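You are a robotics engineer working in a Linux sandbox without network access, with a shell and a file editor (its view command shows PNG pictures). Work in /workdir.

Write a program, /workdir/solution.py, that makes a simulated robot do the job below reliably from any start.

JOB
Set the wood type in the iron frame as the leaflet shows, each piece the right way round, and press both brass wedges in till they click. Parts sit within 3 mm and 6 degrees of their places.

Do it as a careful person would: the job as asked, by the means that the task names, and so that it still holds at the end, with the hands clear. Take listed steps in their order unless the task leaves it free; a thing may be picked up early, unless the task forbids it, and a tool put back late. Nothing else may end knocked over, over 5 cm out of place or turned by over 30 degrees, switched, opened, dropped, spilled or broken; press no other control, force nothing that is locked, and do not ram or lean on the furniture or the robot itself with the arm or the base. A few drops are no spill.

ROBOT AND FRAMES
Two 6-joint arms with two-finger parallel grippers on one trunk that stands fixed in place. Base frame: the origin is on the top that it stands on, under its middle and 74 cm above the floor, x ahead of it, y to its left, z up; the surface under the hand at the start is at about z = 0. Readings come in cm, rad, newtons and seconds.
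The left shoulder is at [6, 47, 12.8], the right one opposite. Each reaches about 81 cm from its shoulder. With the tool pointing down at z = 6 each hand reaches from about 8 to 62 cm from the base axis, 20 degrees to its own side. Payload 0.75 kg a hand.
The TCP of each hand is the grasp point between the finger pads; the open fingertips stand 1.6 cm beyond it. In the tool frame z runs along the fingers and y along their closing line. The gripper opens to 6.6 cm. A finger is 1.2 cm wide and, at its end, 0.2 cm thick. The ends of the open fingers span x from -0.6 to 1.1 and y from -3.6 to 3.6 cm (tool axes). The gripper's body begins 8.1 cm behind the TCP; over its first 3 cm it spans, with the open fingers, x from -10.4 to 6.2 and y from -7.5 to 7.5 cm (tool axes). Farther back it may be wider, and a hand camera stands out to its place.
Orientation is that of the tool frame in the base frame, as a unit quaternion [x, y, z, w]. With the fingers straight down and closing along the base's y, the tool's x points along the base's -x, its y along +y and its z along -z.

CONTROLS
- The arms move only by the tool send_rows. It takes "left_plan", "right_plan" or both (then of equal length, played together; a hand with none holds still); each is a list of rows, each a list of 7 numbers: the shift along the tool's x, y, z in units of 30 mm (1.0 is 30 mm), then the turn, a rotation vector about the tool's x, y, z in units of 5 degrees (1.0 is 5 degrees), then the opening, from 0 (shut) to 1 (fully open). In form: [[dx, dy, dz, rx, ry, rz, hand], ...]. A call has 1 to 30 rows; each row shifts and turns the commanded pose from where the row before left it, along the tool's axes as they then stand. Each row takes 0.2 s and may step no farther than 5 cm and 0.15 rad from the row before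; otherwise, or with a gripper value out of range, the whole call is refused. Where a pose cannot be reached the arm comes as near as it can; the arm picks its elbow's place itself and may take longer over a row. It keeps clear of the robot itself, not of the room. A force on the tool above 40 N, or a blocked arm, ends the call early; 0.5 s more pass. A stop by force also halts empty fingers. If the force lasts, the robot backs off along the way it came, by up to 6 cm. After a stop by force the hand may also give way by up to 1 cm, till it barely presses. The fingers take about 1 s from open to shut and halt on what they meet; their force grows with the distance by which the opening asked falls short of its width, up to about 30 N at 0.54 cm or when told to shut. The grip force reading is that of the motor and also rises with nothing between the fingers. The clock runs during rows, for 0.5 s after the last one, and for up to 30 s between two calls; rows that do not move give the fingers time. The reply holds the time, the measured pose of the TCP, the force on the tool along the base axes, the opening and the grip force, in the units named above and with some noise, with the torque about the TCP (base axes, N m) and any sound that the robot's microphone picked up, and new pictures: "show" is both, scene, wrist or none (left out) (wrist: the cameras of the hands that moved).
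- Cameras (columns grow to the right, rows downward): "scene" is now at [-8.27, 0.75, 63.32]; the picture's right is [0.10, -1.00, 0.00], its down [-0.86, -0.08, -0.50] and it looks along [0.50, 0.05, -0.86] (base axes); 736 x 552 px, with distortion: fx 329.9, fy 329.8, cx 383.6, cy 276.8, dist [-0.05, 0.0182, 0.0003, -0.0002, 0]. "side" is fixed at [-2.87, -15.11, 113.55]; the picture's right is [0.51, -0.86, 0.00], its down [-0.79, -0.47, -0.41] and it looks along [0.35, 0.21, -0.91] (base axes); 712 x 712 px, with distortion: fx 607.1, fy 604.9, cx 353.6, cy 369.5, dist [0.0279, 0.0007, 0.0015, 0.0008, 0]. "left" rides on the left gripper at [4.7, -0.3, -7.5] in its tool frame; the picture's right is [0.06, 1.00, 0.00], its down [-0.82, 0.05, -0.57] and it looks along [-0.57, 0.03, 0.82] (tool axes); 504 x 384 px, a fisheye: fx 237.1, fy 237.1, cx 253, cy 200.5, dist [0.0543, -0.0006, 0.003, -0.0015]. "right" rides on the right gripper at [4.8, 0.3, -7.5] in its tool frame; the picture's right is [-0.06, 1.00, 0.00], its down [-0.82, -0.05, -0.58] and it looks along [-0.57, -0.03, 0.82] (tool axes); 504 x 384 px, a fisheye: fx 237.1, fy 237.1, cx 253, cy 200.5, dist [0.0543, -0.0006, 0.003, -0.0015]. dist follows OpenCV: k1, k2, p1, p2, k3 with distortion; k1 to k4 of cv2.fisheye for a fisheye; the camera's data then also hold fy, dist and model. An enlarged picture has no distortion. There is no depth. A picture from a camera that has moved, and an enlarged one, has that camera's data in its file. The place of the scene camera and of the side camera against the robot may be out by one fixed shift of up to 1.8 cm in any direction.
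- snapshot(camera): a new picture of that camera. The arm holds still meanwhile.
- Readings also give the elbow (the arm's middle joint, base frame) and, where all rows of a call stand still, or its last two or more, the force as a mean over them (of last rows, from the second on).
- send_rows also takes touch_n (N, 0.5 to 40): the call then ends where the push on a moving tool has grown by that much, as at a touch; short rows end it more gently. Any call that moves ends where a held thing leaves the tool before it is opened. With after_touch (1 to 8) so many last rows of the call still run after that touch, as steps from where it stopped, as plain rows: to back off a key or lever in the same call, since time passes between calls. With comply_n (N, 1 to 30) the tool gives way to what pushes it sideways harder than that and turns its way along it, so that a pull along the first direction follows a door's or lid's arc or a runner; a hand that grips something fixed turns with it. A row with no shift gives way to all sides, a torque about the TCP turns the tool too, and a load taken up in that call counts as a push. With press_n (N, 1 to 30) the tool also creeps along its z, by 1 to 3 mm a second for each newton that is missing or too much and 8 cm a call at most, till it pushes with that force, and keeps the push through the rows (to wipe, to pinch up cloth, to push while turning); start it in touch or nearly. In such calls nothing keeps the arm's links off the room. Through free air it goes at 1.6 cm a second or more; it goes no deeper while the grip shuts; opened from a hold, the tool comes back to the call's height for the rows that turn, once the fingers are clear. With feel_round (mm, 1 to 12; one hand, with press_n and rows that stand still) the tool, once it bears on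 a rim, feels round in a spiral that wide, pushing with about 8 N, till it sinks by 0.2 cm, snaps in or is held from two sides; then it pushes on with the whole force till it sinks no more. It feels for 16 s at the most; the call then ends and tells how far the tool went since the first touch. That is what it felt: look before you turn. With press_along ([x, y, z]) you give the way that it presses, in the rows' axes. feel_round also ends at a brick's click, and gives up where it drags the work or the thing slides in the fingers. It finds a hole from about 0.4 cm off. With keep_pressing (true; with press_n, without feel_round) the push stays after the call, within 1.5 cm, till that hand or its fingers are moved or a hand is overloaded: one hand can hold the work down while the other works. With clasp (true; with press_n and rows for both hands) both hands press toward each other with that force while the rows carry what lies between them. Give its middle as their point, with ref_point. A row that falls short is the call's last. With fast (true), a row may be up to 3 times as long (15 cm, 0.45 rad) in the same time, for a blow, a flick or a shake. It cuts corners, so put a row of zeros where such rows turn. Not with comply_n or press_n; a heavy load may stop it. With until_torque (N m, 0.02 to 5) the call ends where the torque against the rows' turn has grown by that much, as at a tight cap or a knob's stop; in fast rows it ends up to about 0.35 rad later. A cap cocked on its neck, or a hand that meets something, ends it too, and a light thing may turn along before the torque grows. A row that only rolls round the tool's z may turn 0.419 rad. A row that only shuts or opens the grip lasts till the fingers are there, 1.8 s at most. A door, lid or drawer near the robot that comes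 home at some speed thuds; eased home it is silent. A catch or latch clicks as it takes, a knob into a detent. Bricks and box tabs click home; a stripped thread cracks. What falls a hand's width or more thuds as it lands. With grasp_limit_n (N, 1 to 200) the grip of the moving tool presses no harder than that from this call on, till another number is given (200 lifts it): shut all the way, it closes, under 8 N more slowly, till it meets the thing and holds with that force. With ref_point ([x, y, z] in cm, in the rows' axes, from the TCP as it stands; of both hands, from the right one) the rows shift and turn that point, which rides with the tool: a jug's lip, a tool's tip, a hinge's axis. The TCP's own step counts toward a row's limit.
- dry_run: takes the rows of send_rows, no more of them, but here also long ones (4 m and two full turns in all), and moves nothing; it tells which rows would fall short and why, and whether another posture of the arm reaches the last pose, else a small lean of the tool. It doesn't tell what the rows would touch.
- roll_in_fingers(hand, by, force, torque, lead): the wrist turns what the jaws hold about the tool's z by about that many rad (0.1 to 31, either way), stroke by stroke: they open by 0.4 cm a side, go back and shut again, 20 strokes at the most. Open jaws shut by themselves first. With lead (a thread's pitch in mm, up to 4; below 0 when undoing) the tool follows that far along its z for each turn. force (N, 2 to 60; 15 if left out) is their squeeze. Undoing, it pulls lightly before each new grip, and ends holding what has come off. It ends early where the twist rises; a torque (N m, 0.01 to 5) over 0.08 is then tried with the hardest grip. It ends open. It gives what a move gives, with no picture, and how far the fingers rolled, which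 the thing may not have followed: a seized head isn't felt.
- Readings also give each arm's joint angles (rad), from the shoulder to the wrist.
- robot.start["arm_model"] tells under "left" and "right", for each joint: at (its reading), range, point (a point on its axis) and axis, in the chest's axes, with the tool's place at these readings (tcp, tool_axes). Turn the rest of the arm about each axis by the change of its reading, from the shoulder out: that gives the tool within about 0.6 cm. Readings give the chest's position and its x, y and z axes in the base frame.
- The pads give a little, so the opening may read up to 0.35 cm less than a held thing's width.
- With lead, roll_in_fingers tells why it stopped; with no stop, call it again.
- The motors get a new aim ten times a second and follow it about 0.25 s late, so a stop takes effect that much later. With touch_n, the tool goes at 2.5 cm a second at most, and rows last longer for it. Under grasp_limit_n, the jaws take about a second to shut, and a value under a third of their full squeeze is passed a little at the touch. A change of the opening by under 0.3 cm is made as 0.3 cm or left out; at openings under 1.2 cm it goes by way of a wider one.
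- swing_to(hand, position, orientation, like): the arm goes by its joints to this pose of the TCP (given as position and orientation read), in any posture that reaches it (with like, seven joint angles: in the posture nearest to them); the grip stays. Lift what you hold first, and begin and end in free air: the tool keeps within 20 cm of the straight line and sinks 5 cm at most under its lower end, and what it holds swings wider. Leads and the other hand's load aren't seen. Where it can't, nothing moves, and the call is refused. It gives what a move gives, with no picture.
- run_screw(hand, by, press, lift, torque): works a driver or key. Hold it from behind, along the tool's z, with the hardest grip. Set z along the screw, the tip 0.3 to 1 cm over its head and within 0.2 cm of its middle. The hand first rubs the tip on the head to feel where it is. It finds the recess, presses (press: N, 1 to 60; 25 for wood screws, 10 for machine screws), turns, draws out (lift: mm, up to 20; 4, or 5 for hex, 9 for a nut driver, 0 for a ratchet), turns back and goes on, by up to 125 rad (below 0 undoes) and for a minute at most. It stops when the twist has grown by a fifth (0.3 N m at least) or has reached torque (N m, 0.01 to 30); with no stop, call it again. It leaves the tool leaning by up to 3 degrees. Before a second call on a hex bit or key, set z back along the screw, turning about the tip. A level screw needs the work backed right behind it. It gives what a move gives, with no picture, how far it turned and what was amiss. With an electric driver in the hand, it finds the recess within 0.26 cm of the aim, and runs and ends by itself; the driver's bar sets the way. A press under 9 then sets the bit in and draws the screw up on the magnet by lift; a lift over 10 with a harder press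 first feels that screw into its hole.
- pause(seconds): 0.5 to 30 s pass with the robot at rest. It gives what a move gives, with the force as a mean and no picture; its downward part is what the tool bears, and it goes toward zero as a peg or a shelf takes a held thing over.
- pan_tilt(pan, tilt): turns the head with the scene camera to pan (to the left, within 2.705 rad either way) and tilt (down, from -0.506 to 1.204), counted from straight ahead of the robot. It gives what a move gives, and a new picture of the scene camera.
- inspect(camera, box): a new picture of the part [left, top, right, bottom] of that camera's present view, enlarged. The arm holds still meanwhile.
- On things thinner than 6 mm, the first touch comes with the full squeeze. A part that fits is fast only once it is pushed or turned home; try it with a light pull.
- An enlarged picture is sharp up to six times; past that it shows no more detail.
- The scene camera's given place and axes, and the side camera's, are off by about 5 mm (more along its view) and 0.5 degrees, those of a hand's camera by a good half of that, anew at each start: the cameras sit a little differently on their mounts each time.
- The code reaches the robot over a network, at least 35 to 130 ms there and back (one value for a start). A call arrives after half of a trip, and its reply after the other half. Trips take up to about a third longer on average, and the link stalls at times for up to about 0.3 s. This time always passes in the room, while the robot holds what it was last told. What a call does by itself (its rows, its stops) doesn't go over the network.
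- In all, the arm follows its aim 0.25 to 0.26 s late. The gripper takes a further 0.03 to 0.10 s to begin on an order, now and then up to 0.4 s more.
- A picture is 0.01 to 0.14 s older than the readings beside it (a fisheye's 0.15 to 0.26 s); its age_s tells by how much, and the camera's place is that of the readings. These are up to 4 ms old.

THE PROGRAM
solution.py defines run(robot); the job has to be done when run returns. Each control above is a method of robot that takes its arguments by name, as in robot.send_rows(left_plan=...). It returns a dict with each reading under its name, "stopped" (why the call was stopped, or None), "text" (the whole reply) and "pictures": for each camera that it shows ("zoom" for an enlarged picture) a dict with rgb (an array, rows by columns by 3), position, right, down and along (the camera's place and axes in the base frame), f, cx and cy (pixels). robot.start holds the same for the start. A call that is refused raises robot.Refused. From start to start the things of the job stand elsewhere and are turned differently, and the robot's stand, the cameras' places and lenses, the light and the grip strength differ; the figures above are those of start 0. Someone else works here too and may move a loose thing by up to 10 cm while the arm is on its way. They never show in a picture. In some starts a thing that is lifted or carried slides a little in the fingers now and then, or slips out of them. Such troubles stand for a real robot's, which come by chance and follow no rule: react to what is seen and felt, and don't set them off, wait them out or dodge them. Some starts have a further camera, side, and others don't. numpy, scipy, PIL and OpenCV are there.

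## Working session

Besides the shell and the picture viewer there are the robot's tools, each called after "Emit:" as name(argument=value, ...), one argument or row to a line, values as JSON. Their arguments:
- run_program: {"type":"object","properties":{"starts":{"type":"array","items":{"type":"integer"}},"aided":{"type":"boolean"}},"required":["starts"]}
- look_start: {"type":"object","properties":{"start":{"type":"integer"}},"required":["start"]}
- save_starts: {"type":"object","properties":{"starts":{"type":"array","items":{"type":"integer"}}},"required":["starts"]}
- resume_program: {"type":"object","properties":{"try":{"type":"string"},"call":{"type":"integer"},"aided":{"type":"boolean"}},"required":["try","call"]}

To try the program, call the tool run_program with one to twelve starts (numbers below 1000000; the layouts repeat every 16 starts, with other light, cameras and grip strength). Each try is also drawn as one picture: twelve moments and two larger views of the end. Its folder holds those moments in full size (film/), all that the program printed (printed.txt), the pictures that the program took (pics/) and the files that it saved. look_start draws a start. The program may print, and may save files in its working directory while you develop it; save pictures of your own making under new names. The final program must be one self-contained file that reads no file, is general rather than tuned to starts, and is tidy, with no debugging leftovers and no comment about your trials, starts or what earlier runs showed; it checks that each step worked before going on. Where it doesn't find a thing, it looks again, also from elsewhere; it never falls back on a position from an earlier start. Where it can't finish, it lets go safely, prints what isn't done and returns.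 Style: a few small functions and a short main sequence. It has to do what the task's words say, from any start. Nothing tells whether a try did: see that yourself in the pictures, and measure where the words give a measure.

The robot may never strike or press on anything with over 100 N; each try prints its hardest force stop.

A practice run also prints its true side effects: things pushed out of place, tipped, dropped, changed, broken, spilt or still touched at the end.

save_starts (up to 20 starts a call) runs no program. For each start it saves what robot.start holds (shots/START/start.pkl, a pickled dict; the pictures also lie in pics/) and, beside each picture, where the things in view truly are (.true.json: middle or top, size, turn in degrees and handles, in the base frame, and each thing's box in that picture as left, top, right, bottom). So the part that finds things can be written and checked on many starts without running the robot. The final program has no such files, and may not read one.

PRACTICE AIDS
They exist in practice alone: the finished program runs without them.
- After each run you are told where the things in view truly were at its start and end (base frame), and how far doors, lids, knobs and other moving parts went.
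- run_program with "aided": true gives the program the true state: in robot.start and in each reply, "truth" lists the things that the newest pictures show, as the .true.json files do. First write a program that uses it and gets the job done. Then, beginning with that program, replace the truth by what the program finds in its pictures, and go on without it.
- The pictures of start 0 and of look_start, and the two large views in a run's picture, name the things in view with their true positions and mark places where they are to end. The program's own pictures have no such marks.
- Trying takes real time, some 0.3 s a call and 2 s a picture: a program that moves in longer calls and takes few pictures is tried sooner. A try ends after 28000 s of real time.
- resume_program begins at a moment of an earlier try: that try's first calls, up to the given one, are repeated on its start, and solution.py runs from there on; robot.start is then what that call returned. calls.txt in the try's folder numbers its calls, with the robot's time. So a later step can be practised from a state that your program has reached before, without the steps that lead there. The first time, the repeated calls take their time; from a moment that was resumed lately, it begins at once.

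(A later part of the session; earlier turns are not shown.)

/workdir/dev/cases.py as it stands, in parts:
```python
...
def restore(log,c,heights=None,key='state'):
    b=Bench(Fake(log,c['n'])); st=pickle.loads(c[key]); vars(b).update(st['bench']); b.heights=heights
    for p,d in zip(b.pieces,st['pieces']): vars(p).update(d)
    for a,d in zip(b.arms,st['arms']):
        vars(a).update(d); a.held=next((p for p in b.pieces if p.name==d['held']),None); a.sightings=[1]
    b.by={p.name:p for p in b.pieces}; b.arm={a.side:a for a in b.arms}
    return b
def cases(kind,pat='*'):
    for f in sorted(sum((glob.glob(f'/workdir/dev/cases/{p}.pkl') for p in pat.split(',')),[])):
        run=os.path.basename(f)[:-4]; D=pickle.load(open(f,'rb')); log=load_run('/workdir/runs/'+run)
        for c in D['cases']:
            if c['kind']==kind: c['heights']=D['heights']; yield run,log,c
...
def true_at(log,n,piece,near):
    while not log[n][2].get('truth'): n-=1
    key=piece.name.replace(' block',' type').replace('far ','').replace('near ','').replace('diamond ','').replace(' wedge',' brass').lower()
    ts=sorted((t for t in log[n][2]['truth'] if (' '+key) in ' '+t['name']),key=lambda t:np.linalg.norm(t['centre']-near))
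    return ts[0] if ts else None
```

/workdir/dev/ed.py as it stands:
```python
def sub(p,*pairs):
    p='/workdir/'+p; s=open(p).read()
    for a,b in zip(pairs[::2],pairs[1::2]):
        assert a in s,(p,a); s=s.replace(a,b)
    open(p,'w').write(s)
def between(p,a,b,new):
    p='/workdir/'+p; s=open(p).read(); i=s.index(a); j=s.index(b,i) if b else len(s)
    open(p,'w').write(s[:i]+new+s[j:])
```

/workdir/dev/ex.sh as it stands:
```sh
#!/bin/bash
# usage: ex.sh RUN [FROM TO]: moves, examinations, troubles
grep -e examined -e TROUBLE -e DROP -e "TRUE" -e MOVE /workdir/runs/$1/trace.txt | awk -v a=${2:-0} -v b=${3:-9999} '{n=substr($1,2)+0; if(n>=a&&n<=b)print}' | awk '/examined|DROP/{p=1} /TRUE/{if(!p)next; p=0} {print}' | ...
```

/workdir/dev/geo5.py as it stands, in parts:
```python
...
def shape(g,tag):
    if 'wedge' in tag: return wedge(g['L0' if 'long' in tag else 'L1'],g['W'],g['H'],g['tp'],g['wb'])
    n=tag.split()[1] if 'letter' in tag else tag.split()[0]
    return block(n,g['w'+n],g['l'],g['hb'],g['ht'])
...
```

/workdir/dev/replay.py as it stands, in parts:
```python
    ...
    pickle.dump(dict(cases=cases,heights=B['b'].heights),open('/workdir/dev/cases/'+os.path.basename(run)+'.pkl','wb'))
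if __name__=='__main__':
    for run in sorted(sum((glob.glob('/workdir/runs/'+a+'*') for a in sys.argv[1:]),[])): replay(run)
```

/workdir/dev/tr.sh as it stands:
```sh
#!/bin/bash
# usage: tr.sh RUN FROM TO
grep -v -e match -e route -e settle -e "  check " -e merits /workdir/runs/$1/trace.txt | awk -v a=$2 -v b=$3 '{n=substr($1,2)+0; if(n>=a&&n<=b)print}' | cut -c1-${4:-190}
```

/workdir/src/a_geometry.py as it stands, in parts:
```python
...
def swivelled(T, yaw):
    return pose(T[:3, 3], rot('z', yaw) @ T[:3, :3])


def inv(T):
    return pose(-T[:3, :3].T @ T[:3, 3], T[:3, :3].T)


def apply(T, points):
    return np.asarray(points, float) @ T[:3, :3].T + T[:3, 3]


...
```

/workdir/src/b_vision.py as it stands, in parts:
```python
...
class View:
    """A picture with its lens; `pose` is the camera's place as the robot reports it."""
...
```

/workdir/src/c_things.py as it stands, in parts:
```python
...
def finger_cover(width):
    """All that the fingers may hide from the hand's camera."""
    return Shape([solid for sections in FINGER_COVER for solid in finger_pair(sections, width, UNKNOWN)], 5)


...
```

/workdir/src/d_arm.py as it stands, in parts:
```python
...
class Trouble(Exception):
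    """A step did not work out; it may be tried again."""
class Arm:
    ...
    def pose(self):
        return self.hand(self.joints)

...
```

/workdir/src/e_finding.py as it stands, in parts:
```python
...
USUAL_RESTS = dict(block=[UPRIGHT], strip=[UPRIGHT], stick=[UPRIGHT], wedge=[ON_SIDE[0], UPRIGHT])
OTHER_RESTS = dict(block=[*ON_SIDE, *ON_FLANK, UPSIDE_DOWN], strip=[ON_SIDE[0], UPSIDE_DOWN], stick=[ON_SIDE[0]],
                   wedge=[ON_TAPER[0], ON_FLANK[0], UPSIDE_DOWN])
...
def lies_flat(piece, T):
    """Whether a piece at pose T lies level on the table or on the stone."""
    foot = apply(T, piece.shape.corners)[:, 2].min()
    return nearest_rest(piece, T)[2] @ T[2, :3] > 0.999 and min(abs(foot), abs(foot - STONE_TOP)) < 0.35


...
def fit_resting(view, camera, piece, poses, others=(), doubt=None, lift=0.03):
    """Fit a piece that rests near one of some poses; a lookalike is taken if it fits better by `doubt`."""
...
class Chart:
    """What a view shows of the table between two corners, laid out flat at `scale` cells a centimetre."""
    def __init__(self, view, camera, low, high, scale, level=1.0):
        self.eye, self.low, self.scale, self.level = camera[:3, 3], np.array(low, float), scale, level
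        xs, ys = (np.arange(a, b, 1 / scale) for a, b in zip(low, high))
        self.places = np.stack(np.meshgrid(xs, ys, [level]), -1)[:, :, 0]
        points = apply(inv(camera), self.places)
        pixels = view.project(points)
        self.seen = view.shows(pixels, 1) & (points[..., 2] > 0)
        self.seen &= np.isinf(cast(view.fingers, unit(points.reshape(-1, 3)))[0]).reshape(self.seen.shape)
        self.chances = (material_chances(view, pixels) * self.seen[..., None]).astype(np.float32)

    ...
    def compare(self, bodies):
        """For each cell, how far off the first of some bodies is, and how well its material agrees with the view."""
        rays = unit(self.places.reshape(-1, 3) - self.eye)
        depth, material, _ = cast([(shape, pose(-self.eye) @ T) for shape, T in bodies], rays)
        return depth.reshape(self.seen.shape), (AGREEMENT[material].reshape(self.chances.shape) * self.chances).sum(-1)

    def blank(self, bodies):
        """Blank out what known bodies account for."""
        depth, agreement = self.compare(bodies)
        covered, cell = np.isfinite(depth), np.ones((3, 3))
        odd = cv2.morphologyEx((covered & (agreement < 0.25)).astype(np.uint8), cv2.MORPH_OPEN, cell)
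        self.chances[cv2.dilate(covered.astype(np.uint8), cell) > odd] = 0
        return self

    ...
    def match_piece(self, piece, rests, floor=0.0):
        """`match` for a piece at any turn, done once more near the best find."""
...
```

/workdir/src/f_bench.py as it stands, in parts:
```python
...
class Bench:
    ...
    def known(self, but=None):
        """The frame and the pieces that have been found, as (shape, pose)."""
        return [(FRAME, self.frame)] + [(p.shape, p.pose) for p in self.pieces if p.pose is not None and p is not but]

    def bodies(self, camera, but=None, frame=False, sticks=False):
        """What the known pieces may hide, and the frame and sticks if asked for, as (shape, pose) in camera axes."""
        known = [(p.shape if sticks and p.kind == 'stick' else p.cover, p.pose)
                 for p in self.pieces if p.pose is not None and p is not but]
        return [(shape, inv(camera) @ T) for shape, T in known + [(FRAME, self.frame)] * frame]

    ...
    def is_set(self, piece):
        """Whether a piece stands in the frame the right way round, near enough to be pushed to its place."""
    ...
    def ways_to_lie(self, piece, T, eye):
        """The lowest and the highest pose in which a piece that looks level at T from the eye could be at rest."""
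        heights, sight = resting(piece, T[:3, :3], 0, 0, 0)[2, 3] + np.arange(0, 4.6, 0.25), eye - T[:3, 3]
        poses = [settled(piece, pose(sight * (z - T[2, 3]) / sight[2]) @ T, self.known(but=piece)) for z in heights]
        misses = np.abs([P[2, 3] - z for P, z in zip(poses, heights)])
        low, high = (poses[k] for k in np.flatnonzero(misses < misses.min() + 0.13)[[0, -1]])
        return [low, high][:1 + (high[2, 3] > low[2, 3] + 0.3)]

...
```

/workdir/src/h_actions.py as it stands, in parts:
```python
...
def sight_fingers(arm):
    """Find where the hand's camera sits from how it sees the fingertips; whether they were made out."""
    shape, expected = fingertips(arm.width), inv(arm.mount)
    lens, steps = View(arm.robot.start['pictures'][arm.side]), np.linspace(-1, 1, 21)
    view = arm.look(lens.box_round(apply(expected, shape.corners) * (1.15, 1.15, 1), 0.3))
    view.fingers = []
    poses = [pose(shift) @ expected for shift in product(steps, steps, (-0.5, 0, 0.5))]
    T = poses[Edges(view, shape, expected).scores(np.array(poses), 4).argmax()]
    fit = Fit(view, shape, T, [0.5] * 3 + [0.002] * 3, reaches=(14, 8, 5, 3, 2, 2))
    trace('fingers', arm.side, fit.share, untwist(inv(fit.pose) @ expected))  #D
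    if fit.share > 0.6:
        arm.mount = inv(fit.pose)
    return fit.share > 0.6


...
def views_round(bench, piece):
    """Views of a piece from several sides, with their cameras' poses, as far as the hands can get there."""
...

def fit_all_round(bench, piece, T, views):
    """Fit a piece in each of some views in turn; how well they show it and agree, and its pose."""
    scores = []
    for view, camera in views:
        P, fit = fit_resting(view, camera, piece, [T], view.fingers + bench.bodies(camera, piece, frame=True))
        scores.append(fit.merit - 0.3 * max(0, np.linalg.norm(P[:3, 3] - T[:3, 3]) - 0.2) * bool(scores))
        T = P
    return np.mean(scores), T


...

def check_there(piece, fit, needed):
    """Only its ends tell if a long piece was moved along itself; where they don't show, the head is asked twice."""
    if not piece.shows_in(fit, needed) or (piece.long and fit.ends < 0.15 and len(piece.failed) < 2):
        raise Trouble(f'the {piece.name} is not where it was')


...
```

View /workdir/pics/a.png

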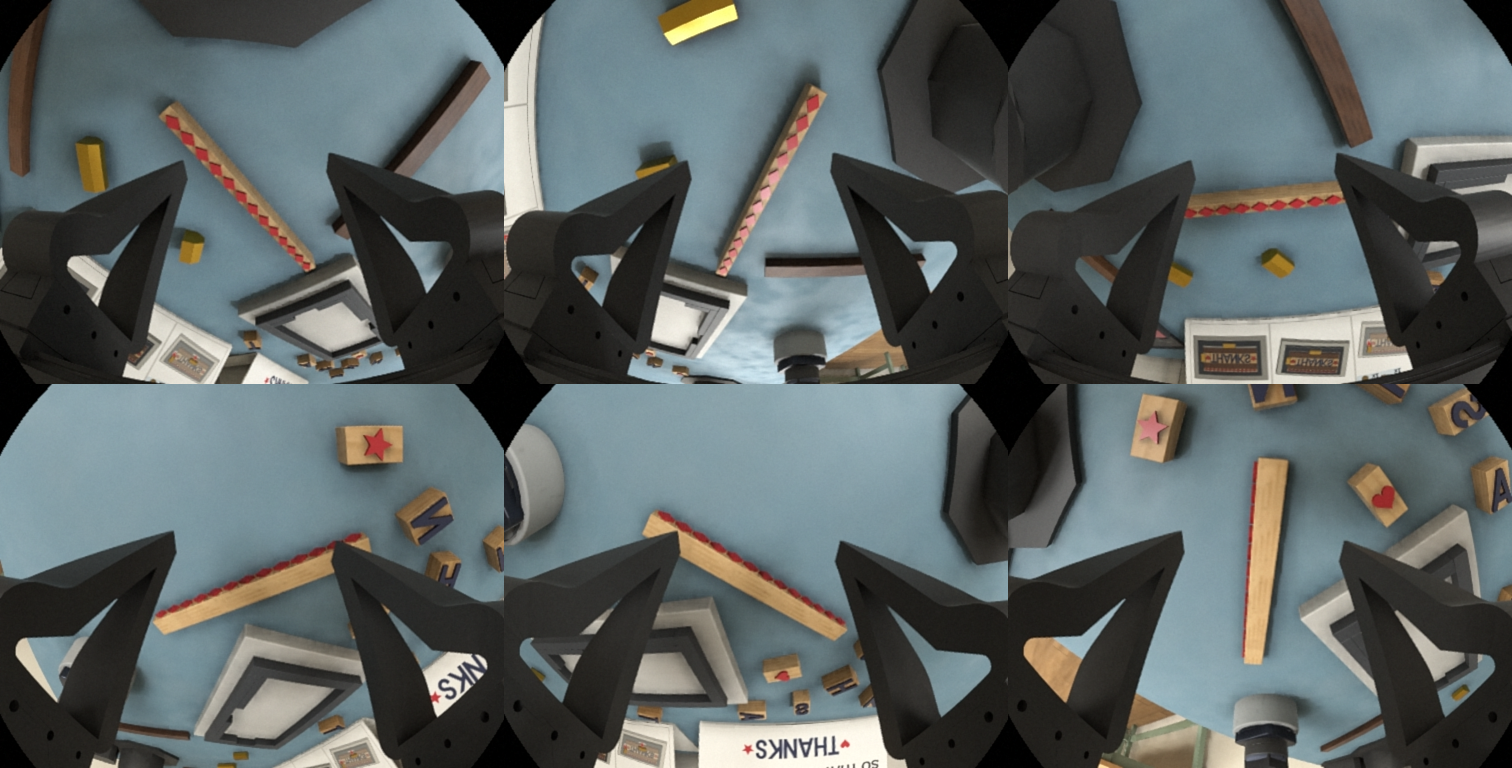

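```bash
cd /workdir/dev && cp -r ../src versions/src_v3 && python - <<'E'
from ed import *
sub('src/e_finding.py',
"""        self.eye, self.low, self.scale, self.level = camera[:3, 3], np.array(low, float), scale, level
""","""        self.view, self.camera, self.eye = view, camera, camera[:3, 3]
        self.low, self.scale, self.level = np.array(low, float), scale, level
""",
"""    def blank(self, bodies):
""","""    def share(self, shape, T):
        \"\"\"How well the colours agree with a shape at pose T, from -1 to 1.\"\"\"
        depth, agreement = self.compare([(shape, T)])
        return agreement.sum() / max(self.chances[np.isfinite(depth)].sum(), self.scale ** 2)

    def blank(self, bodies):
""")
between('src/h_actions.py','def fit_all_round','def check_there','''def fit_all_round(bench, piece, T, charts):
    """Fit a piece in each of some charts in turn; how well their edges and colours show it and agree, and its pose."""
    scores = []
    for chart in charts:
        others = chart.view.fingers + bench.bodies(chart.camera, piece, frame=True)
        P, fit = fit_resting(chart.view, chart.camera, piece, [T], others)
        jump = max(0, np.linalg.norm(P[:3, 3] - T[:3, 3]) - 0.2) * bool(scores)
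        scores.append((fit.merit - 0.3 * jump, chart.share(piece.shape, P)))
        T = P
    return np.mean(scores, 0), T


def examine(bench, piece):
    """Where it is in doubt on which face a piece lies, and on what, tell that from several sides."""
    if piece.pose is None:
        raise Trouble(f'the {piece.name} was not found')
    if (lies_flat(piece, piece.pose) and not piece.suspect) or (bench.is_set(piece) and piece.kind != 'wedge'):
        return
    points, poses = apply(piece.pose, piece.shape.corners), [piece.pose]
    charts = [Chart(*seen, points.min(0)[:2] - 4, points.max(0)[:2] + 4, 7, level=piece.pose[2, 3])
              .blank(bench.known(but=piece)) for seen in islice(views_round(bench, piece), 3)]
    if not charts:
        return
    for rest in USUAL_RESTS[piece.kind] + OTHER_RESTS[piece.kind]:
        T = charts[0].match_piece(piece, [rest], max(0, points[:, 2].min()))[2]
        for turn in np.arange(0, 2 * np.pi, np.pi / 2 if abs(rest[2, 0]) > 0.5 else np.pi):
            poses += bench.ways_to_lie(piece, swivelled(T, turn), charts[0].eye)
    results = [fit_all_round(bench, piece, T, charts) for T in poses]
    return results


''')
E
cat > t_exam.py <<'E'
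from cases import *
import sys,time
def views_of(log,c):
    out=[]
    for n,side,camera,width,mount in c['views']:
        v=View(log[n][2]['pictures'][side]); v.fingers=[(finger_cover(width),inv(mount))]; out.append((v,camera))
    return out
if __name__=='__main__':
    R=[]
    for run,log,c in cases('examine',sys.argv[1]):
        if not c['views']: continue
        b=restore(log,c); p=b.by[c['piece']]; t=true_at(log,c['views'][-1][0],p,p.pose[:3,3]); p.suspect=True
        lib.views_round=lambda *a:iter(views_of(log,c)); t0=time.time()
        res=examine(b,p)
        if res is None: continue
        R.append((run,c['n'],c['piece'],t,res))
        res=sorted(res,key=lambda r:-r[0].sum()); seen=[]
        for s,T in res:
            if not any(np.abs(T-P).max()<0.15 or (np.abs(T[2]-P[2]).max()<0.15 and abs(T[2,2])>.9 and p.symmetric) for _,P in seen): seen.append((s,T))
        print(run,c['n'],c['piece'][:7],t['centre'][2],t['tilt'],'|',*(f"{s[0]:.2f}+{s[1]:.2f} t{np.degrees(np.arccos(T[2,2])):.0f} z{T[2,3]:.1f} |" for s,T in seen[:4]),'%.0fs'%(time.time()-t0),flush=True)
    pickle.dump(R,open('/tmp/exam_%s.pkl'%sys.argv[1].replace('*',''),'wb'))
E
export OMP_NUM_THREADS=1; python t_exam.py 033_start3; cat /tmp/replay.log | grep runs
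```

```text
033_start3 105 diamond 1.2 0 | 0.72+0.71 t0 z1.1 | 0.78+0.45 t180 z1.2 | 0.32+0.17 t90 z0.6 | 0.27+0.10 t90 z0.6 | 7s
033_start3 152 diamond 0.6 90 | 0.69+0.93 t90 z0.6 | 0.75+0.74 t90 z0.6 | 0.46+0.68 tnan z1.2 | 0.20+0.29 tnan z1.2 | 8s
033_start3 201 diamond 1.2 180 | 0.84+0.93 t180 z1.1 | 0.45+0.68 t90 z0.6 | 0.41+0.52 tnan z1.2 | 0.37+0.55 t90 z0.6 | 7s
033_start3 243 diamond 0.6 90 | 0.75+0.94 t90 z0.7 | 0.51+0.88 tnan z1.2 | 0.47+0.72 t90 z0.6 | 0.24+0.47 tnan z1.2 | 8s
033_start3 289 diamond 1.2 0 | 0.74+0.74 tnan z1.1 | 0.77+0.43 t180 z1.1 | 0.41+0.22 t90 z0.6 | 0.35+0.18 t90 z0.6 | 7s
033_start3 336 diamond 0.6 90 | 0.69+0.93 t90 z0.6 | 0.74+0.74 t90 z0.6 | 0.46+0.68 tnan z1.2 | 0.21+0.29 tnan z1.2 | 8s
033_start3 389 diamond 1.2 180 | 0.84+0.94 tnan z1.1 | 0.44+0.67 t90 z0.6 | 0.37+0.55 t90 z0.6 | 0.41+0.51 tnan z1.2 | 7s
033_start3 437 diamond 0.6 90 | 0.88+0.92 t82 z0.7 | 0.50+0.88 tnan z1.2 | 0.47+0.73 t90 z0.6 | 0.23+0.46 tnan z1.1 | 7s
033_start3 472 diamond 0.6 90 | 0.74+0.94 t90 z0.6 | 0.51+0.87 tnan z1.2 | 0.48+0.71 t90 z0.6 | 0.25+0.47 tnan z1.2 | 8s
033_start3 507 diamond 0.6 90 | 0.77+0.94 t90 z0.6 | 0.53+0.87 tnan z1.2 | 0.45+0.72 t90 z0.6 | 0.26+0.46 tnan z1.2 | 7s
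033_start3 542 diamond 0.6 90 | 0.75+0.94 t90 z0.6 | 0.52+0.89 tnan z1.2 | 0.44+0.74 t90 z0.6 | 0.26+0.47 tnan z1.2 | 7s/workdir/dev/t_exam.py:20: RuntimeWarning: invalid value encountered in arccos
  print(run,c['n'],c['piece'][:7],t['centre'][2],t['tilt'],'|',*(f"{s[0]:.2f}+{s[1]:.2f} t{np.degrees(np.arccos(T[2,2])):.0f} z{T[2,3]:.1f} |" for s,T in seen[:4]),'%.0fs'%(time.time()-t0),flush=True)
```

```bash
cd /workdir && for s in 2 6 7; do echo == $s; dev/ex.sh 033_start$s | cut -c1-150 | head -48; done; cat /tmp/replay.log | grep runs
```

```text
== 2
[66 166] MOVE strip right final 0.44 2.85 0.00 0.00
[81 200] DROP strip
[81 200] TRUE strip [31.4, -3.3, 3.4] 89.00 tilt 90 d [ -0.1 -10.13 -5.41]
[81 200] TROUBLE DROPPED strip
[105 246] examined strip 3 0.80[0.08 0.99 0.08 3.33] 0.65[-0.07 0.94 -0.34 3.26] 0.54[0.11 0.99 0.06 4.26] 0.52[0.06 0.99 0.09 3.47] 0.
[105 246] TRUE strip [31.4, -3.3, 3.4] 89.00 tilt 90 d [-0.31 0.09 0.07]
[105 246] MOVE strip right [ 34. -24. 0.63] 4.04 3.90 6.33 0.00
[131 336] examined strip 3 0.72[ 0 1. 0 0.61] 0.71[0 1. 0 0.62] 0.71[0 1. 0 0.59] 0.42[0 0 -1. 1.15] 0.42[ 0 0 -1. 1.15]
[131 336] TRUE strip [35.0, -23.7, 0.6] 0.00 tilt 90 d [-0.05 0.18 0 ]
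[131 336] MOVE strip right [22. 0 16.] 4.22 3.90 19.00 48.04
[175 489] examined strip 3 0.86[ 0 0 -1. 1.16] 0.86[0 0 -1. 1.16] 0.43[0 0 1. 1.3] 0.42[0 1. 0 0.62] 0.39[0 0 1. 1.15]
[175 489] TRUE strip [34.1, 20.0, 1.2] -135.00 tilt 180 d [-0.26 0.07 0.04]
[175 489] MOVE strip left [28. 0 16.] 3.62 2.85 19.00 48.04
[224 648] examined strip 3 0.73[ 0 1. 0 0.61] 0.72[0 1. 0 0.56] 0.71[0 1. 0 0.62] 0.40[0 0 -1. 1.15] 0.39[ 0 0 -1. 1.15]
[224 648] TRUE strip [34.1, -23.8, 0.6] 0.00 tilt 90 d [-0.09 0.16 0 ]
[224 648] MOVE strip right [22. 0 16.] 4.22 3.90 19.00 48.04
[274 807] examined strip 3 0.64[ 0 0 -1. 1.15] 0.64[0 0 -1. 1.15] 0.45[0 0 1. 1.34] 0.45[0 1. 0 0.62] 0.25[0 0 1. 1.15]
[274 807] TRUE strip [34.0, 20.1, 1.2] -136.00 tilt 180 d [-0.25 0.08 0.04]
[274 807] MOVE strip left [28. 0 16.] 3.62 2.85 19.00 48.04
[319 956] examined strip 3 0.79[0 -1. 0 0.75] 0.77[ 0 1. 0 0.63] 0.57[0 1. 0 0.63] 0.47[ 0 0 -1. 1.15] 0.47[0 0 -1. 1.15]
[319 956] TRUE strip [34.0, -23.6, 0.6] 180.00 tilt 90 d [-0.22 0.16 -0.15]
[319 956] MOVE strip right [22. 0 16.] 4.22 3.90 19.00 48.04
[373 1127] examined strip 3 0.71[0 0 1. 1.24] 0.71[0 0 1. 1.17] 0.71[0 0 1. 1.17] 0.63[ 0 0 -1. 1.14] 0.63[0 0 -1. 1.14]
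[373 1127] TRUE strip [34.3, 20.2, 1.2] -135.00 tilt 0 d [-0.22 0.16 -0.04]
[373 1127] MOVE strip left final 1.56 2.85 22.00 22.00
[405 1192] MOVE far stick right final 0.08 3.70 0.00 0.00
[420 1238] DROP far stick
[420 1238] TRUE spacing stick [32.0, -8.9, 4.0] 74.00 tilt 80 d [-0.82 1.05 -5. ]
[420 1238] TROUBLE DROPPED far stick
[444 1285] examined far stick 3 0.80[ 0 0 1. 0.71] 0.80[0 0 1. 0.71] 0.80[ 0 0 1. 0.71] 0.53[0 1. 0 1.04] 0.52[0 1. 0 1.05]
[444 1285] TRUE spacing stick [19.5, -11.5, 0.7] -103.00 tilt 0 d [-0.3 0.05 -0.03]
[444 1285] MOVE far stick right final 1.03 3.70 11.00 11.00
[472 1332] TROUBLE the far stick did not meet the wall of the frame
[507 1400] examined far stick 3 0.83[0 0 1. 0.71] 0.83[0 0 1. 0.71] 0.83[0 0 1. 0.71] 0.55[0 1. 0 1.06] 0.55[0 1. 0 1.06]
[507 1400] TRUE spacing stick [19.2, -11.3, 0.7] -90.00 tilt 0 d [-0.22 0.12 -0.02]
[507 1400] MOVE far stick right final 1.01 3.70 0.00 0.00
[563 1501] examined near stick 3 0.82[-0.08 -0.03 1. 3.55] 0.82[-0.07 -0.03 1. 3.53] 0.82[0.07 0.03 1. 3.54] 0.53[-0.1 0.99 -0.02 3.72]
[563 1501] TRUE spacing stick [31.9, -8.8, 3.6] 84.00 tilt 5 d [-0.59 0.11 0.05]
[563 1501] MOVE near stick right [ 19. -12. 0.7] -0.33 3.10 4.54 0.00
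[589 1548] MOVE near stick right final 0.01 3.70 0.00 0.00
[604 1572] DROP near stick
[604 1572] TRUE spacing stick [22.6, -5.4, 0.7] 85.00 tilt 0 d [ 0.22 -5.39 -8.38]
[604 1572] TROUBLE DROPPED near stick
[628 1617] examined near stick 3 0.81[ 0 0 1. 0.71] 0.81[ 0 0 1. 0.71] 0.81[0 0 1. 0.71] 0.46[0 1. 0 1.05] 0.46[ 0 1. 0 1.06]
[628 1617] TRUE spacing stick [22.6, -5.4, 0.7] 85.00 tilt 0 d [-0.29 0.06 -0.01]
[628 1617] MOVE near stick right final 0.51 3.70 0.00 0.00
== 6
[71 172] MOVE strip right final 0.59 2.85 11.00 11.00
[88 208] DROP strip
[88 208] TRUE strip [32.4, -4.4, 4.0] 80.00 tilt 5 d [-0.31 -0.27 -4.84]
[88 208] TROUBLE DROPPED strip
[113 251] examined strip 3 0.71[ 0.08 0.08 -0.99 3.79] 0.71[-0.08 -0.08 -0.99 3.81] 0.68[0.08 0.05 1. 3.98] 0.68[-0.08 -0.05 1. 3.98] 0
[113 251] TRUE strip [32.4, -4.4, 4.0] 80.00 tilt 5 d [-0.68 0.6 0.26]
[113 251] MOVE strip right [14. -8. 1.15] 3.51 2.85 6.75 0.00
[140 324] examined strip 3 0.82[0 0 -1. 1.02] 0.80[ 0 0 -1. 1.15] 0.80[0 0 -1. 1.15] 0.75[ 0 0 1. 1.15] 0.75[0 0 1. 1.15]
[140 324] TRUE strip [14.6, -7.5, 1.2] -100.00 tilt 0 d [-0.64 0.65 0.19]
[140 324] MOVE strip left [22. 0 16.] 3.56 2.85 19.00 48.04
[152 374] TROUBLE the left arm was stopped: stopped in row 11 (left hand): the held thing left the tool
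[181 429] examined strip 3 0.81[0 0 -1. 1.15] 0.81[ 0 0 -1. 1.15] 0.75[0 0 1. 1.15] 0.74[0 0 1. 1.15] 0.74[0 0 1. 1.15]
[181 429] TRUE strip [14.6, -6.9, 1.2] -101.00 tilt 0 d [-0.62 0.62 0.05]
[181 429] MOVE strip right [22. 0 16.] 4.23 2.85 19.00 48.04
[241 627] examined strip 3 0.72[0 1. 0 0.64] 0.64[0 1. 0 0.62] 0.64[0 1. 0 0.85] 0.43[ 0 0 -1. 1.15] 0.42[0 0 -1. 1.15]
[241 627] TRUE strip [14.5, -11.4, 0.6] 89.00 tilt 90 d [-0.65 0.51 -0.05]
[241 627] MOVE strip right [22. 0 16.] 4.18 3.90 19.00 48.04
[299 824] examined strip 3 0.81[ 0 0 -1. 1.14] 0.80[0 0 -1. 1.14] 0.74[0 0 1. 1.16] 0.74[0 0 1. 1.16] 0.73[0 0 1. 1.25]
[299 824] TRUE strip [14.6, -11.4, 1.2] -91.00 tilt 0 d [-0.65 0.63 0.07]
[299 824] MOVE strip right [22. 0 16.] 4.06 2.85 19.00 48.04
[356 1016] examined strip 3 0.74[0 1. 0 0.64] 0.71[ 0 1. 0 0.84] 0.68[ 0 1. 0 0.63] 0.45[0 0 -1. 1.15] 0.45[ 0 0 -1. 1.15]
[356 1016] TRUE strip [14.7, -11.5, 0.6] -90.00 tilt 90 d [-0.7 0.48 -0.06]
[356 1016] MOVE strip right [22. 0 16.] 4.18 3.90 19.00 48.04
[416 1215] examined strip 3 0.81[ 0 0 -1. 1.14] 0.81[0 0 -1. 1.14] 0.74[0 0 1. 1.15] 0.74[0 0 1. 1.15] 0.72[0 0 1. 1.28]
[416 1215] TRUE strip [14.5, -11.5, 1.2] 90.00 tilt 0 d [-0.69 0.68 0.07]
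[416 1215] MOVE strip right [22. 0 16.] 4.06 2.85 19.00 48.04
[433 1257] TROUBLE the right arm was stopped: stopped in row 19 (right hand): the held thing left the tool
[468 1318] examined strip 3 0.73[0 1. 0 0.64] 0.73[0 1. 0 0.63] 0.70[0 1. 0 0.63] 0.46[ 0 0 -1. 1.15] 0.46[0 0 -1. 1.15]
[468 1318] TRUE strip [14.2, -9.5, 0.6] 91.00 tilt 90 d [-0.68 0.53 -0.05]
[468 1318] MOVE strip left [22. 0 16.] 4.08 3.90 19.00 48.04
[520 1493] examined strip 3 0.81[0 0 -1. 1.14] 0.81[ 0 0 -1. 1.14] 0.74[0 0 1. 1.16] 0.74[0 0 1. 1.16] 0.73[0 0 1. 1.22]
[520 1493] TRUE strip [14.6, -11.2, 1.2] -90.00 tilt 0 d [-0.59 0.71 0.07]
[520 1493] TROUBLE the strip has been moved too often
[546 1549] examined strip 3 0.81[ 0 0 -1. 1.14] 0.81[0 0 -1. 1.14] 0.74[0 0 1. 1.16] 0.74[0 0 1. 1.15] 0.74[0 0 1. 1.16]
[546 1549] TRUE strip [14.6, -11.2, 1.2] -90.00 tilt 0 d [-0.61 0.7 0.06]
[546 1549] TROUBLE the strip has been moved too often
[572 1604] examined strip 3 0.81[0 0 -1. 1.14] 0.81[ 0 0 -1. 1.14] 0.74[0 0 1. 1.15] 0.74[0 0 1. 1.15] 0.73[0 0 1. 1.16]
[572 1604] TRUE strip [14.6, -11.2, 1.2] -90.00 tilt 0 d [-0.59 0.65 0.06]
[572 1604] TROUBLE the strip has been moved too often
[598 1659] examined strip 3 0.80[0 0 -1. 1.15] 0.80[ 0 0 -1. 1.15] 0.74[0 0 1. 1.15] 0.73[0 0 1. 1.15] 0.73[0 0 1. 1.15]
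[598 1659] TRUE strip [14.6, -11.2, 1.2] -90.00 tilt 0 d [-0.62 0.68 0.06]
[598 1659] TROUBLE the strip has been moved too often
== 7
[69 166] MOVE strip right final 1.55 2.85 33.00 33.00
[84 209] DROP strip
[84 209] TRUE strip [34.3, 4.4, 2.6] 95.00 tilt 90 d [ 0.31 -2.61 -6.1 ]
[84 209] TROUBLE DROPPED strip
[117 268] examined strip 3 0.68[0 1. 0 2.63] 0.67[0 1. 0 2.63] 0.67[0 1. 0 2.64] 0.32[ 0 0 -1. 3.15] 0.32[0 0 -1. 3.15]
[117 268] TRUE strip [34.3, 4.4, 2.6] 95.00 tilt 90 d [ 0.24 -1.39 -0.04]
[117 268] MOVE strip left [22. 0 16.] 3.56 3.90 19.00 48.04
[175 464] examined strip 3 0.73[0 0 1. 1.15] 0.73[0 0 1. 1.15] 0.70[0 0 -1. 1.14] 0.70[ 0 0 -1. 1.14] 0.67[0 0 1. 1.23]
[175 464] TRUE strip [18.0, 1.9, 1.2] 89.00 tilt 0 d [ 0.18 -1.26 0.05]
[175 464] MOVE strip left final 0.52 2.85 11.00 11.00
[204 529] MOVE far stick right final 1.04 3.70 22.00 22.00
[220 584] DROP far stick
[220 584] TRUE spacing stick [34.2, 0.5, 3.5] -83.00 tilt 4 d [ 0.84 -1.32 -5.47]
[220 584] TROUBLE DROPPED far stick
[248 642] examined far stick 3 0.91[0 0 1. 0.69] 0.91[0 0 1. 0.69] 0.91[0 0 1. 0.69] 0.50[0 1. 0 1.05] 0.50[ 0 1. 0 1.05]
[248 642] TRUE spacing stick [14.1, -28.9, 0.7] -85.00 tilt 0 d [ 0.12 -1.19 0.02]
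[248 642] MOVE far stick right final 2.66 3.70 33.00 33.00
[301 773] examined near stick 3 0.71[-0.09 0.03 1. 3.36] 0.70[ 0.1 -0.03 1. 3.36] 0.68[-0.1 0.03 1. 3.35] 0.48[0.11 0.99 0.05 3.88] 0.4
[301 773] TRUE spacing stick [33.4, 0.7, 3.6] -83.00 tilt 5 d [ 0.16 -1.26 0.32]
[301 773] MOVE near stick left [19. 8. 0.7] -0.55 3.70 6.24 0.00
[307 798] TROUBLE the near stick is not where it was
[331 848] examined near stick 3 0.74[-0.1 0.02 1. 3.37] 0.74[ 0.1 -0.02 1. 3.37] 0.69[-0.1 0.02 0.99 3.36] 0.50[-0.11 0.99 0 3.84] 0.47
[331 848] TRUE spacing stick [33.4, 0.7, 3.6] -83.00 tilt 5 d [ 0.19 -1.28 0.29]
[331 848] MOVE near stick left [14. 4. 0.7] 0.59 3.70 6.23 0.00
[360 923] examined near stick 3 0.83[0 0 1. 0.66] 0.82[0 0 1. 0.69] 0.81[0 0 1. 0.69] 0.52[ 0 1. 0 1.05] 0.52[0 1. 0 1.05]
[360 923] TRUE spacing stick [12.9, 3.8, 0.7] 143.00 tilt 0 d [ 0.06 -1.28 0.05]
[360 923] MOVE near stick left final 0.56 3.70 0.00 0.00
[375 961] DROP near stick
[375 961] TRUE spacing stick [38.3, 5.0, 2.7] -90.00 tilt 0 d [-0.49 9.7 -6.51]
[375 961] TROUBLE DROPPED near stick
[410 1013] examined near stick 3 0.80[0 1. 0 1.04] 0.80[0 1. 0 1.04] 0.80[0 1. 0 1.04] 0.57[0 0 1. 0.7] 0.56[0 0 1. 0.7]
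[410 1013] TRUE spacing stick [19.3, 7.5, 1.1] 91.00 tilt 90 d [ 0.15 -1.44 0.07]
[410 1013] MOVE near stick right [22. 0 16.] 3.83 3.00 19.00 48.04
[465 1198] examined near stick 3 0.85[ 0 0 1. 0.7] 0.85[0 0 1. 0.7] 0.84[ 0 0 1. 0.82] 0.55[0 1. 0 1.05] 0.54[0 1. 0 1.05]
[465 1198] TRUE spacing stick [17.8, 3.8, 0.7] 90.00 tilt 0 d [ 0.17 -1.27 0.01]
[465 1198] MOVE near stick right final 0.64 3.70 11.00 11.00
```

```bash
cd /workdir && sleep 560; cat /tmp/replay.log | grep runs
```

```text
(no output)
```

```bash
cd /workdir && dev/tr.sh 033_start3 60 106 170
```

```text
[62 152] frame right 0.91 231 [-0.03 -0.01 -0.14  0.09 -0.1  -0.1 ]
[65 159] frame right 0.85 372 [-0.04 -0.12  0.02  0.01 -0.29  0.13]
[67 164] frame right 0.86 346 [ 0.01 -0.07 -0.07  0.03 -0.02  0.1 ]
[70 176] frame right 0.75 283 [ 0.   -0.01  0.02 -0.06  0.19 -0.09]
[70 176] frame right 0.85 480 [ 0.02  0.03  0.02  0.02  0.13 -0.12]
[70 176] frame right 0.76 298 [ 0.02  0.06  0.11  0.28 -0.09  0.  ]
[70 176] frame right 0.88 416 [ 0.02 -0.01 -0.02 -0.02 -0.24  0.26]
[70 176] frame right 0.97 409 [-0.02  0.   -0.01  0.05  0.   -0.04]
[70 176] frame right 0.91 232 [-0.01  0.02 -0.04  0.   -0.01 -0.08]
[70 176] frame right 0.85 371 [-0.03 -0.03  0.03  0.03 -0.12 -0.02]
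[70 176] frame right 0.86 345 [ 0.01 -0.03 -0.04  0.03  0.    0.05]
[70 176] frame right 0.75 281 [-0.   -0.    0.02 -0.03  0.12 -0.07]
[70 176] errors [ 1.26  0.21 -0.42 -1.43 -1.89 -0.53] [-1.52  0.73  0.1 ] [ 0.14  0.27 -0.61]
[70 176] MOVE diamond strip right [ 19.   -28.     1.15] 0.87 2.85 0.00 0.00
[73 184] piece diamond strip 0.89 468 0.80 [9.42 1.65 1.26] [-0.05  0.06  0.11]
[75 188] piece diamond strip 0.92 416 1.00 [9.4  1.63 1.29] [-0.02 -0.02  0.03]
[77 191] gripped diamond strip 1.09 1.25 [-0.    0.02 -0.08 -0.48 -0.2   0.39]
[80 200] held diamond strip 0.73 276 [ 0.05  0.02  0.11 -0.06 -0.56 -0.25]
[85 211] MOVE diamond strip right final 0.14 2.85 0.00 0.00
[87 213] piece diamond strip 0.85 614 0.00 [ 19.09 -28.03   1.04] [ 0.04 -0.14 -0.11]
[87 213] TROUBLE the diamond strip is not where it was
[90 225] scene 0 0.87
[91 225] check 0.78 525
[92 227] scene 0.00 0.87
[93 227]    found short wedge [ 28.12 -27.2    0.9 ] [ 0.  1. -0.] 0.69
[94 227]    found long wedge [ 28.25 -40.39   0.9 ] [ 0.  1. -0.] 0.79
[95 227]    found near stick [  4.55 -22.98   0.69] [-0.  0.  1.] 0.59
[96 227]    found H block [30.94 28.21  1.15] [-0.  0.  1.] 0.71
[97 227]    found star block [17.16 34.43  1.14] [-0. -0.  1.] 0.78
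[98 227]    found heart block [26.19 20.74  1.15] [ 0. -0.  1.] 0.77
[99 227]    found diamond strip [ 19.02 -28.07   1.15] [0. 0. 1.] 0.83
[100 227]    found far stick [ 27.62 -51.55   0.7 ] [-0.  0.  1.] 0.70
[101 227]    found K block [37.37 34.21  1.14] [-0.  0.  1.] 0.82
[102 227]    found N block [24.74 32.02  1.15] [-0.  0.  1.] 0.74
[103 227]    found T block [38.05 -3.82  1.15] [ 0. -0.  1.] 0.80
[104 227]    found A block [37.07 15.07  1.14] [ 0. -0.  1.] 0.80
[105 227]    found S block [35.9  22.7   1.15] [-0.  0.  1.] 0.74
```

```bash
cd /workdir && ls -la dev/cases | tail -12; ps aux | grep replay | head -3
```

```text
-rw-r--r-- 1 agent agent 2579594 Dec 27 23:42 024_start46.pkl
-rw-r--r-- 1 agent agent 2227239 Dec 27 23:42 024_start51.pkl
-rw-r--r-- 1 agent agent 2234278 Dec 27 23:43 024_start67.pkl
-rw-r--r-- 1 agent agent 2276053 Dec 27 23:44 026_start103.pkl
-rw-r--r-- 1 agent agent 1371228 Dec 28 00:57 031_start112.pkl
-rw-r--r-- 1 agent agent 2932126 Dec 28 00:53 031_start113.pkl
-rw-r--r-- 1 agent agent 2818435 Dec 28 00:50 031_start117.pkl
-rw-r--r-- 1 agent agent 2041028 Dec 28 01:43 032_start1.pkl
-rw-r--r-- 1 agent agent 2137819 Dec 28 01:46 032_start10.pkl
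-rw-r--r-- 1 agent agent 1930587 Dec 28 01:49 032_start5.pkl
-rw-r--r-- 1 agent agent 1888464 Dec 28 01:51 033_start0.pkl
-rw-r--r-- 1 agent agent 1870838 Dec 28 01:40 033_start3.pkl
agent    11072  0.0  0.0   4320  2692 ?        S    01:53   0:00 grep replay
```

```bash
cd /workdir && sleep 420; ls -la dev/cases | tail -6; cat /tmp/replay.log | grep runs; ps aux | grep replay | head -3
```

```text
-rw-r--r-- 1 agent agent 1930587 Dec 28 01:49 032_start5.pkl
-rw-r--r-- 1 agent agent 1888464 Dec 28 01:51 033_start0.pkl
-rw-r--r-- 1 agent agent 2164632 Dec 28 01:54 033_start2.pkl
-rw-r--r-- 1 agent agent 1870838 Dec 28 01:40 033_start3.pkl
-rw-r--r-- 1 agent agent 1958525 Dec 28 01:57 033_start4.pkl
-rw-r--r-- 1 agent agent 1886716 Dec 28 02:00 033_start6.pkl
agent    11096  0.0  0.0   4320  2612 ?        S    02:00   0:00 grep replay
```

```bash
cd /workdir/dev && sleep 130; export OMP_NUM_THREADS=1; sed -i 's/np.arccos(T\[2,2\])/np.arccos(np.clip(T[2,2],-1,1))/' t_exam.py; timeout 440 python t_exam.py '033_start[0246]' | cut -c5-
```

```text
start0 110 diamond 3.5 90 | 0.80+0.93 t84 z3.5 | 0.69+0.94 t84 z3.3 | 0.66+0.78 t105 z3.4 | 0.40+0.77 t163 z4.0 | 8s
start0 149 diamond 4.0 5 | 0.71+0.85 t5 z4.0 | 0.70+0.85 t5 z4.0 | 0.71+0.49 t175 z3.6 | 0.71+0.49 t175 z3.6 | 8s
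start0 176 diamond 1.2 0 | 0.73+0.57 t0 z1.1 | 0.84+0.38 t180 z1.1 | 0.31+0.11 t90 z0.6 | 0.34+0.03 t90 z0.6 | 8s
start0 223 diamond 0.6 90 | 0.71+0.86 t90 z0.6 | 0.65+0.70 t90 z0.6 | 0.59+0.66 t90 z1.0 | 0.40+0.80 t180 z1.2 | 8s
start0 273 diamond 1.2 0 | 0.72+0.61 t0 z1.2 | 0.71+0.60 t0 z1.3 | 0.80+0.40 t180 z1.1 | -0.01+-0.68 t107 z2.4 | 8s
start0 323 diamond 0.6 90 | 0.67+0.89 t90 z0.6 | 0.64+0.72 t90 z0.6 | 0.63+0.70 t90 z0.8 | 0.39+0.82 t180 z1.2 | 7s
start0 376 diamond 1.2 0 | 0.73+0.61 t0 z1.2 | 0.81+0.40 t180 z1.1 | -0.00+-0.69 t104 z2.4 | -0.11+-0.68 t88 z2.3 | 7s
start0 431 diamond 0.6 90 | 0.68+0.90 t90 z0.6 | 0.65+0.71 t90 z0.6 | 0.62+0.70 t90 z0.9 | 0.37+0.81 t180 z1.2 | 8s
start0 489 diamond 1.2 0 | 0.72+0.60 t0 z1.2 | 0.79+0.39 t180 z1.1 | -0.01+-0.68 t94 z2.2 | -0.10+-0.67 t88 z2.2 | 9s
start0 518 diamond 1.2 0 | 0.72+0.62 t0 z1.2 | 0.79+0.40 t180 z1.1 | -0.00+-0.68 t90 z2.6 | -0.19+-0.67 t98 z1.9 | 9s
start0 544 diamond 1.2 0 | 0.73+0.62 t0 z1.2 | 0.79+0.40 t180 z1.1 | -0.00+-0.68 t110 z2.5 | -0.10+-0.67 t87 z2.4 | 8s
start0 570 diamond 1.2 0 | 0.72+0.61 t0 z1.2 | 0.78+0.39 t180 z1.1 | -0.01+-0.68 t110 z2.5 | -0.13+-0.67 t101 z2.1 | 8s
start2 98 diamond 3.4 90 | 0.80+0.94 t86 z3.3 | 0.65+0.80 t110 z3.3 | 0.51+0.87 t85 z3.4 | 0.54+0.79 t87 z4.3 | 8s
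start2 123 diamond 0.6 90 | 0.71+0.88 t90 z0.6 | 0.72+0.71 t90 z0.6 | 0.42+0.76 t180 z1.2 | 0.20+0.39 t0 z1.1 | 8s
start2 167 diamond 1.2 180 | 0.86+0.95 t180 z1.2 | 0.42+0.60 t90 z0.6 | 0.43+0.53 t0 z1.3 | 0.18+0.52 t90 z0.6 | 9s
start2 217 diamond 0.6 90 | 0.72+0.88 t90 z0.6 | 0.73+0.71 t90 z0.6 | 0.40+0.81 t180 z1.2 | 0.21+0.41 t0 z1.1 | 7s
start2 266 diamond 1.2 180 | 0.64+0.86 t180 z1.2 | 0.45+0.69 t90 z0.6 | 0.45+0.53 t0 z1.3 | 0.25+0.51 t0 z1.2 | 8s
start2 311 diamond 0.6 90 | 0.77+0.91 t90 z0.6 | 0.79+0.89 t90 z0.8 | 0.47+0.91 t180 z1.2 | 0.57+0.72 t90 z0.6 | 7s
start2 365 diamond 1.2 0 | 0.71+0.83 t0 z1.2 | 0.63+0.42 t180 z1.1 | 0.41+0.25 t90 z0.6 | 0.20+-0.24 t90 z0.6 | 8s
start2 436 far sti 0.7 0 | 0.80+0.60 t0 z0.7 | 0.53+0.58 t90 z1.0 | 0.52+0.58 t90 z1.0 | 3s
start2 499 far sti 0.7 0 | 0.83+0.53 t0 z0.7 | 0.55+0.62 t90 z1.1 | 0.55+0.62 t90 z1.1 | 3s
start2 555 near st 3.6 5 | 0.82+0.91 t5 z3.5 | 0.53+0.92 t91 z3.7 | 0.52+0.92 t87 z3.7 | 4s
start2 620 near st 0.7 0 | 0.81+0.77 t0 z0.7 | 0.46+0.81 t90 z1.1 | 0.46+0.81 t90 z1.1 | 3s
start4 106 diamond 3.7 90 | 0.79+0.94 t91 z3.7 | 0.61+0.93 t92 z3.3 | 0.71+0.76 t89 z3.6 | 0.45+0.77 t169 z4.3 | 9s
start4 130 diamond 0.6 90 | 0.79+0.89 t90 z0.8 | 0.76+0.90 t90 z0.6 | 0.78+0.71 t90 z0.6 | 0.33+0.75 t180 z1.2 | 8s
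start4 171 diamond 1.2 0 | 0.78+0.77 t0 z1.3 | 0.76+0.76 t0 z1.2 | 0.81+0.39 t180 z1.2 | 0.41+0.17 t90 z0.6 | 7s
start4 229 diamond 0.6 90 | 0.88+0.92 t90 z0.6 | 0.44+0.87 t180 z1.2 | 0.57+0.71 t90 z0.6 | 0.55+0.69 t90 z0.9 | 7s
start4 272 diamond 0.6 90 | 0.89+0.91 t90 z0.6 | 0.46+0.86 t180 z1.2 | 0.57+0.70 t90 z0.6 | 0.22+0.48 t0 z1.1 | 8s
start4 327 diamond 1.2 0 | 0.77+0.79 t0 z1.4 | 0.76+0.80 t0 z1.2 | 0.81+0.38 t180 z1.2 | 0.39+0.18 t90 z0.6 | 7s
start4 384 diamond 0.6 90 | 0.75+0.87 t90 z0.6 | 0.79+0.69 t90 z0.6 | 0.77+0.69 t90 z0.7 | 0.43+0.68 t180 z1.2 | 7s
start4 434 diamond 1.2 180 | 0.91+0.94 t180 z1.2 | 0.42+0.55 t90 z0.6 | 0.39+0.48 t0 z1.2 | 0.44+0.42 t2 z1.8 | 7s
start4 484 diamond 1.2 180 | 0.92+0.97 t180 z1.2 | 0.42+0.63 t90 z0.6 | 0.45+0.50 t0 z1.2 | 0.32+0.47 t90 z0.6 | 6s
start4 531 diamond 0.6 90 | 0.89+0.92 t90 z0.6 | 0.84+0.87 t90 z1.1 | 0.43+0.88 t180 z1.2 | 0.57+0.70 t90 z0.6 | 7s
start4 563 diamond 0.6 90 | 0.89+0.92 t90 z0.6 | 0.45+0.88 t180 z1.2 | 0.57+0.70 t90 z0.6 | 0.21+0.49 t0 z1.2 | 8s
start4 595 diamond 0.6 90 | 0.89+0.92 t90 z0.6 | 0.45+0.88 t180 z1.2 | 0.57+0.71 t90 z0.6 | 0.20+0.48 t0 z1.2 | 8s
start4 627 diamond 0.6 90 | 0.89+0.92 t90 z0.6 | 0.45+0.89 t180 z1.2 | 0.56+0.70 t90 z0.6 | 0.20+0.49 t0 z1.2 | 8s
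start6 106 diamond 4.0 5 | 0.68+0.84 t5 z4.0 | 0.68+0.84 t5 z4.0 | 0.60+0.83 t5 z3.8 | 0.71+0.56 t173 z3.8 | 9s
start6 133 diamond 1.2 0 | 0.75+0.68 t0 z1.1 | 0.82+0.39 t180 z1.0 | 0.04+-0.77 t94 z2.5 | 0.02+-0.78 t71 z2.4 | 8s
start6 173 diamond 1.2 0 | 0.75+0.67 t0 z1.1 | 0.81+0.38 t180 z1.1 | 0.04+-0.77 t81 z2.4 | -0.01+-0.76 t87 z2.6 | 8s
start6 229 diamond 0.6 90 | 0.72+0.87 t90 z0.6 | 0.64+0.70 t90 z0.6 | 0.64+0.68 t90 z0.8 | 0.43+0.82 t180 z1.2 | 7s
start6 287 diamond 1.2 0 | 0.74+0.70 t0 z1.2 | 0.81+0.40 t180 z1.1 | -0.07+-0.67 t108 z2.5 | -0.09+-0.65 t73 z2.4 | 7s
start6 344 diamond 0.6 90 | 0.74+0.88 t90 z0.6 | 0.71+0.68 t90 z0.8 | 0.68+0.70 t90 z0.6 | 0.45+0.79 t180 z1.2 | 7s
start6 404 diamond 1.2 0 | 0.74+0.65 t0 z1.2 | 0.81+0.38 t180 z1.1 | -0.01+-0.67 t108 z2.5 | -0.02+-0.67 t74 z2.3 | 7s
start6 460 diamond 0.6 90 | 0.73+0.90 t90 z0.6 | 0.70+0.71 t90 z0.6 | 0.46+0.77 t180 z1.1 | 0.24+0.29 t0 z1.2 | 8s
start6 513 diamond 1.2 0 | 0.74+0.66 t0 z1.2 | 0.81+0.39 t180 z1.1 | 0.03+-0.68 t104 z2.5 | -0.06+-0.67 t83 z2.5 | 8s
start6 538 diamond 1.2 0 | 0.74+0.66 t0 z1.2 | 0.81+0.41 t180 z1.1 | -0.01+-0.68 t103 z2.5 | -0.07+-0.67 t81 z2.5 | 9s
start6 564 diamond 1.2 0 | 0.74+0.66 t0 z1.2 | 0.81+0.39 t180 z1.1 | 0.02+-0.68 t118 z2.3 | -0.02+-0.68 t74 z2.3 | 9s
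start6 590 diamond 1.2 0 | 0.74+0.68 t0 z1.2 | 0.80+0.41 t180 z1.1 | -0.01+-0.67 t80 z2.4 | -0.03+-0.68 t102 z2.8 | 8s
```

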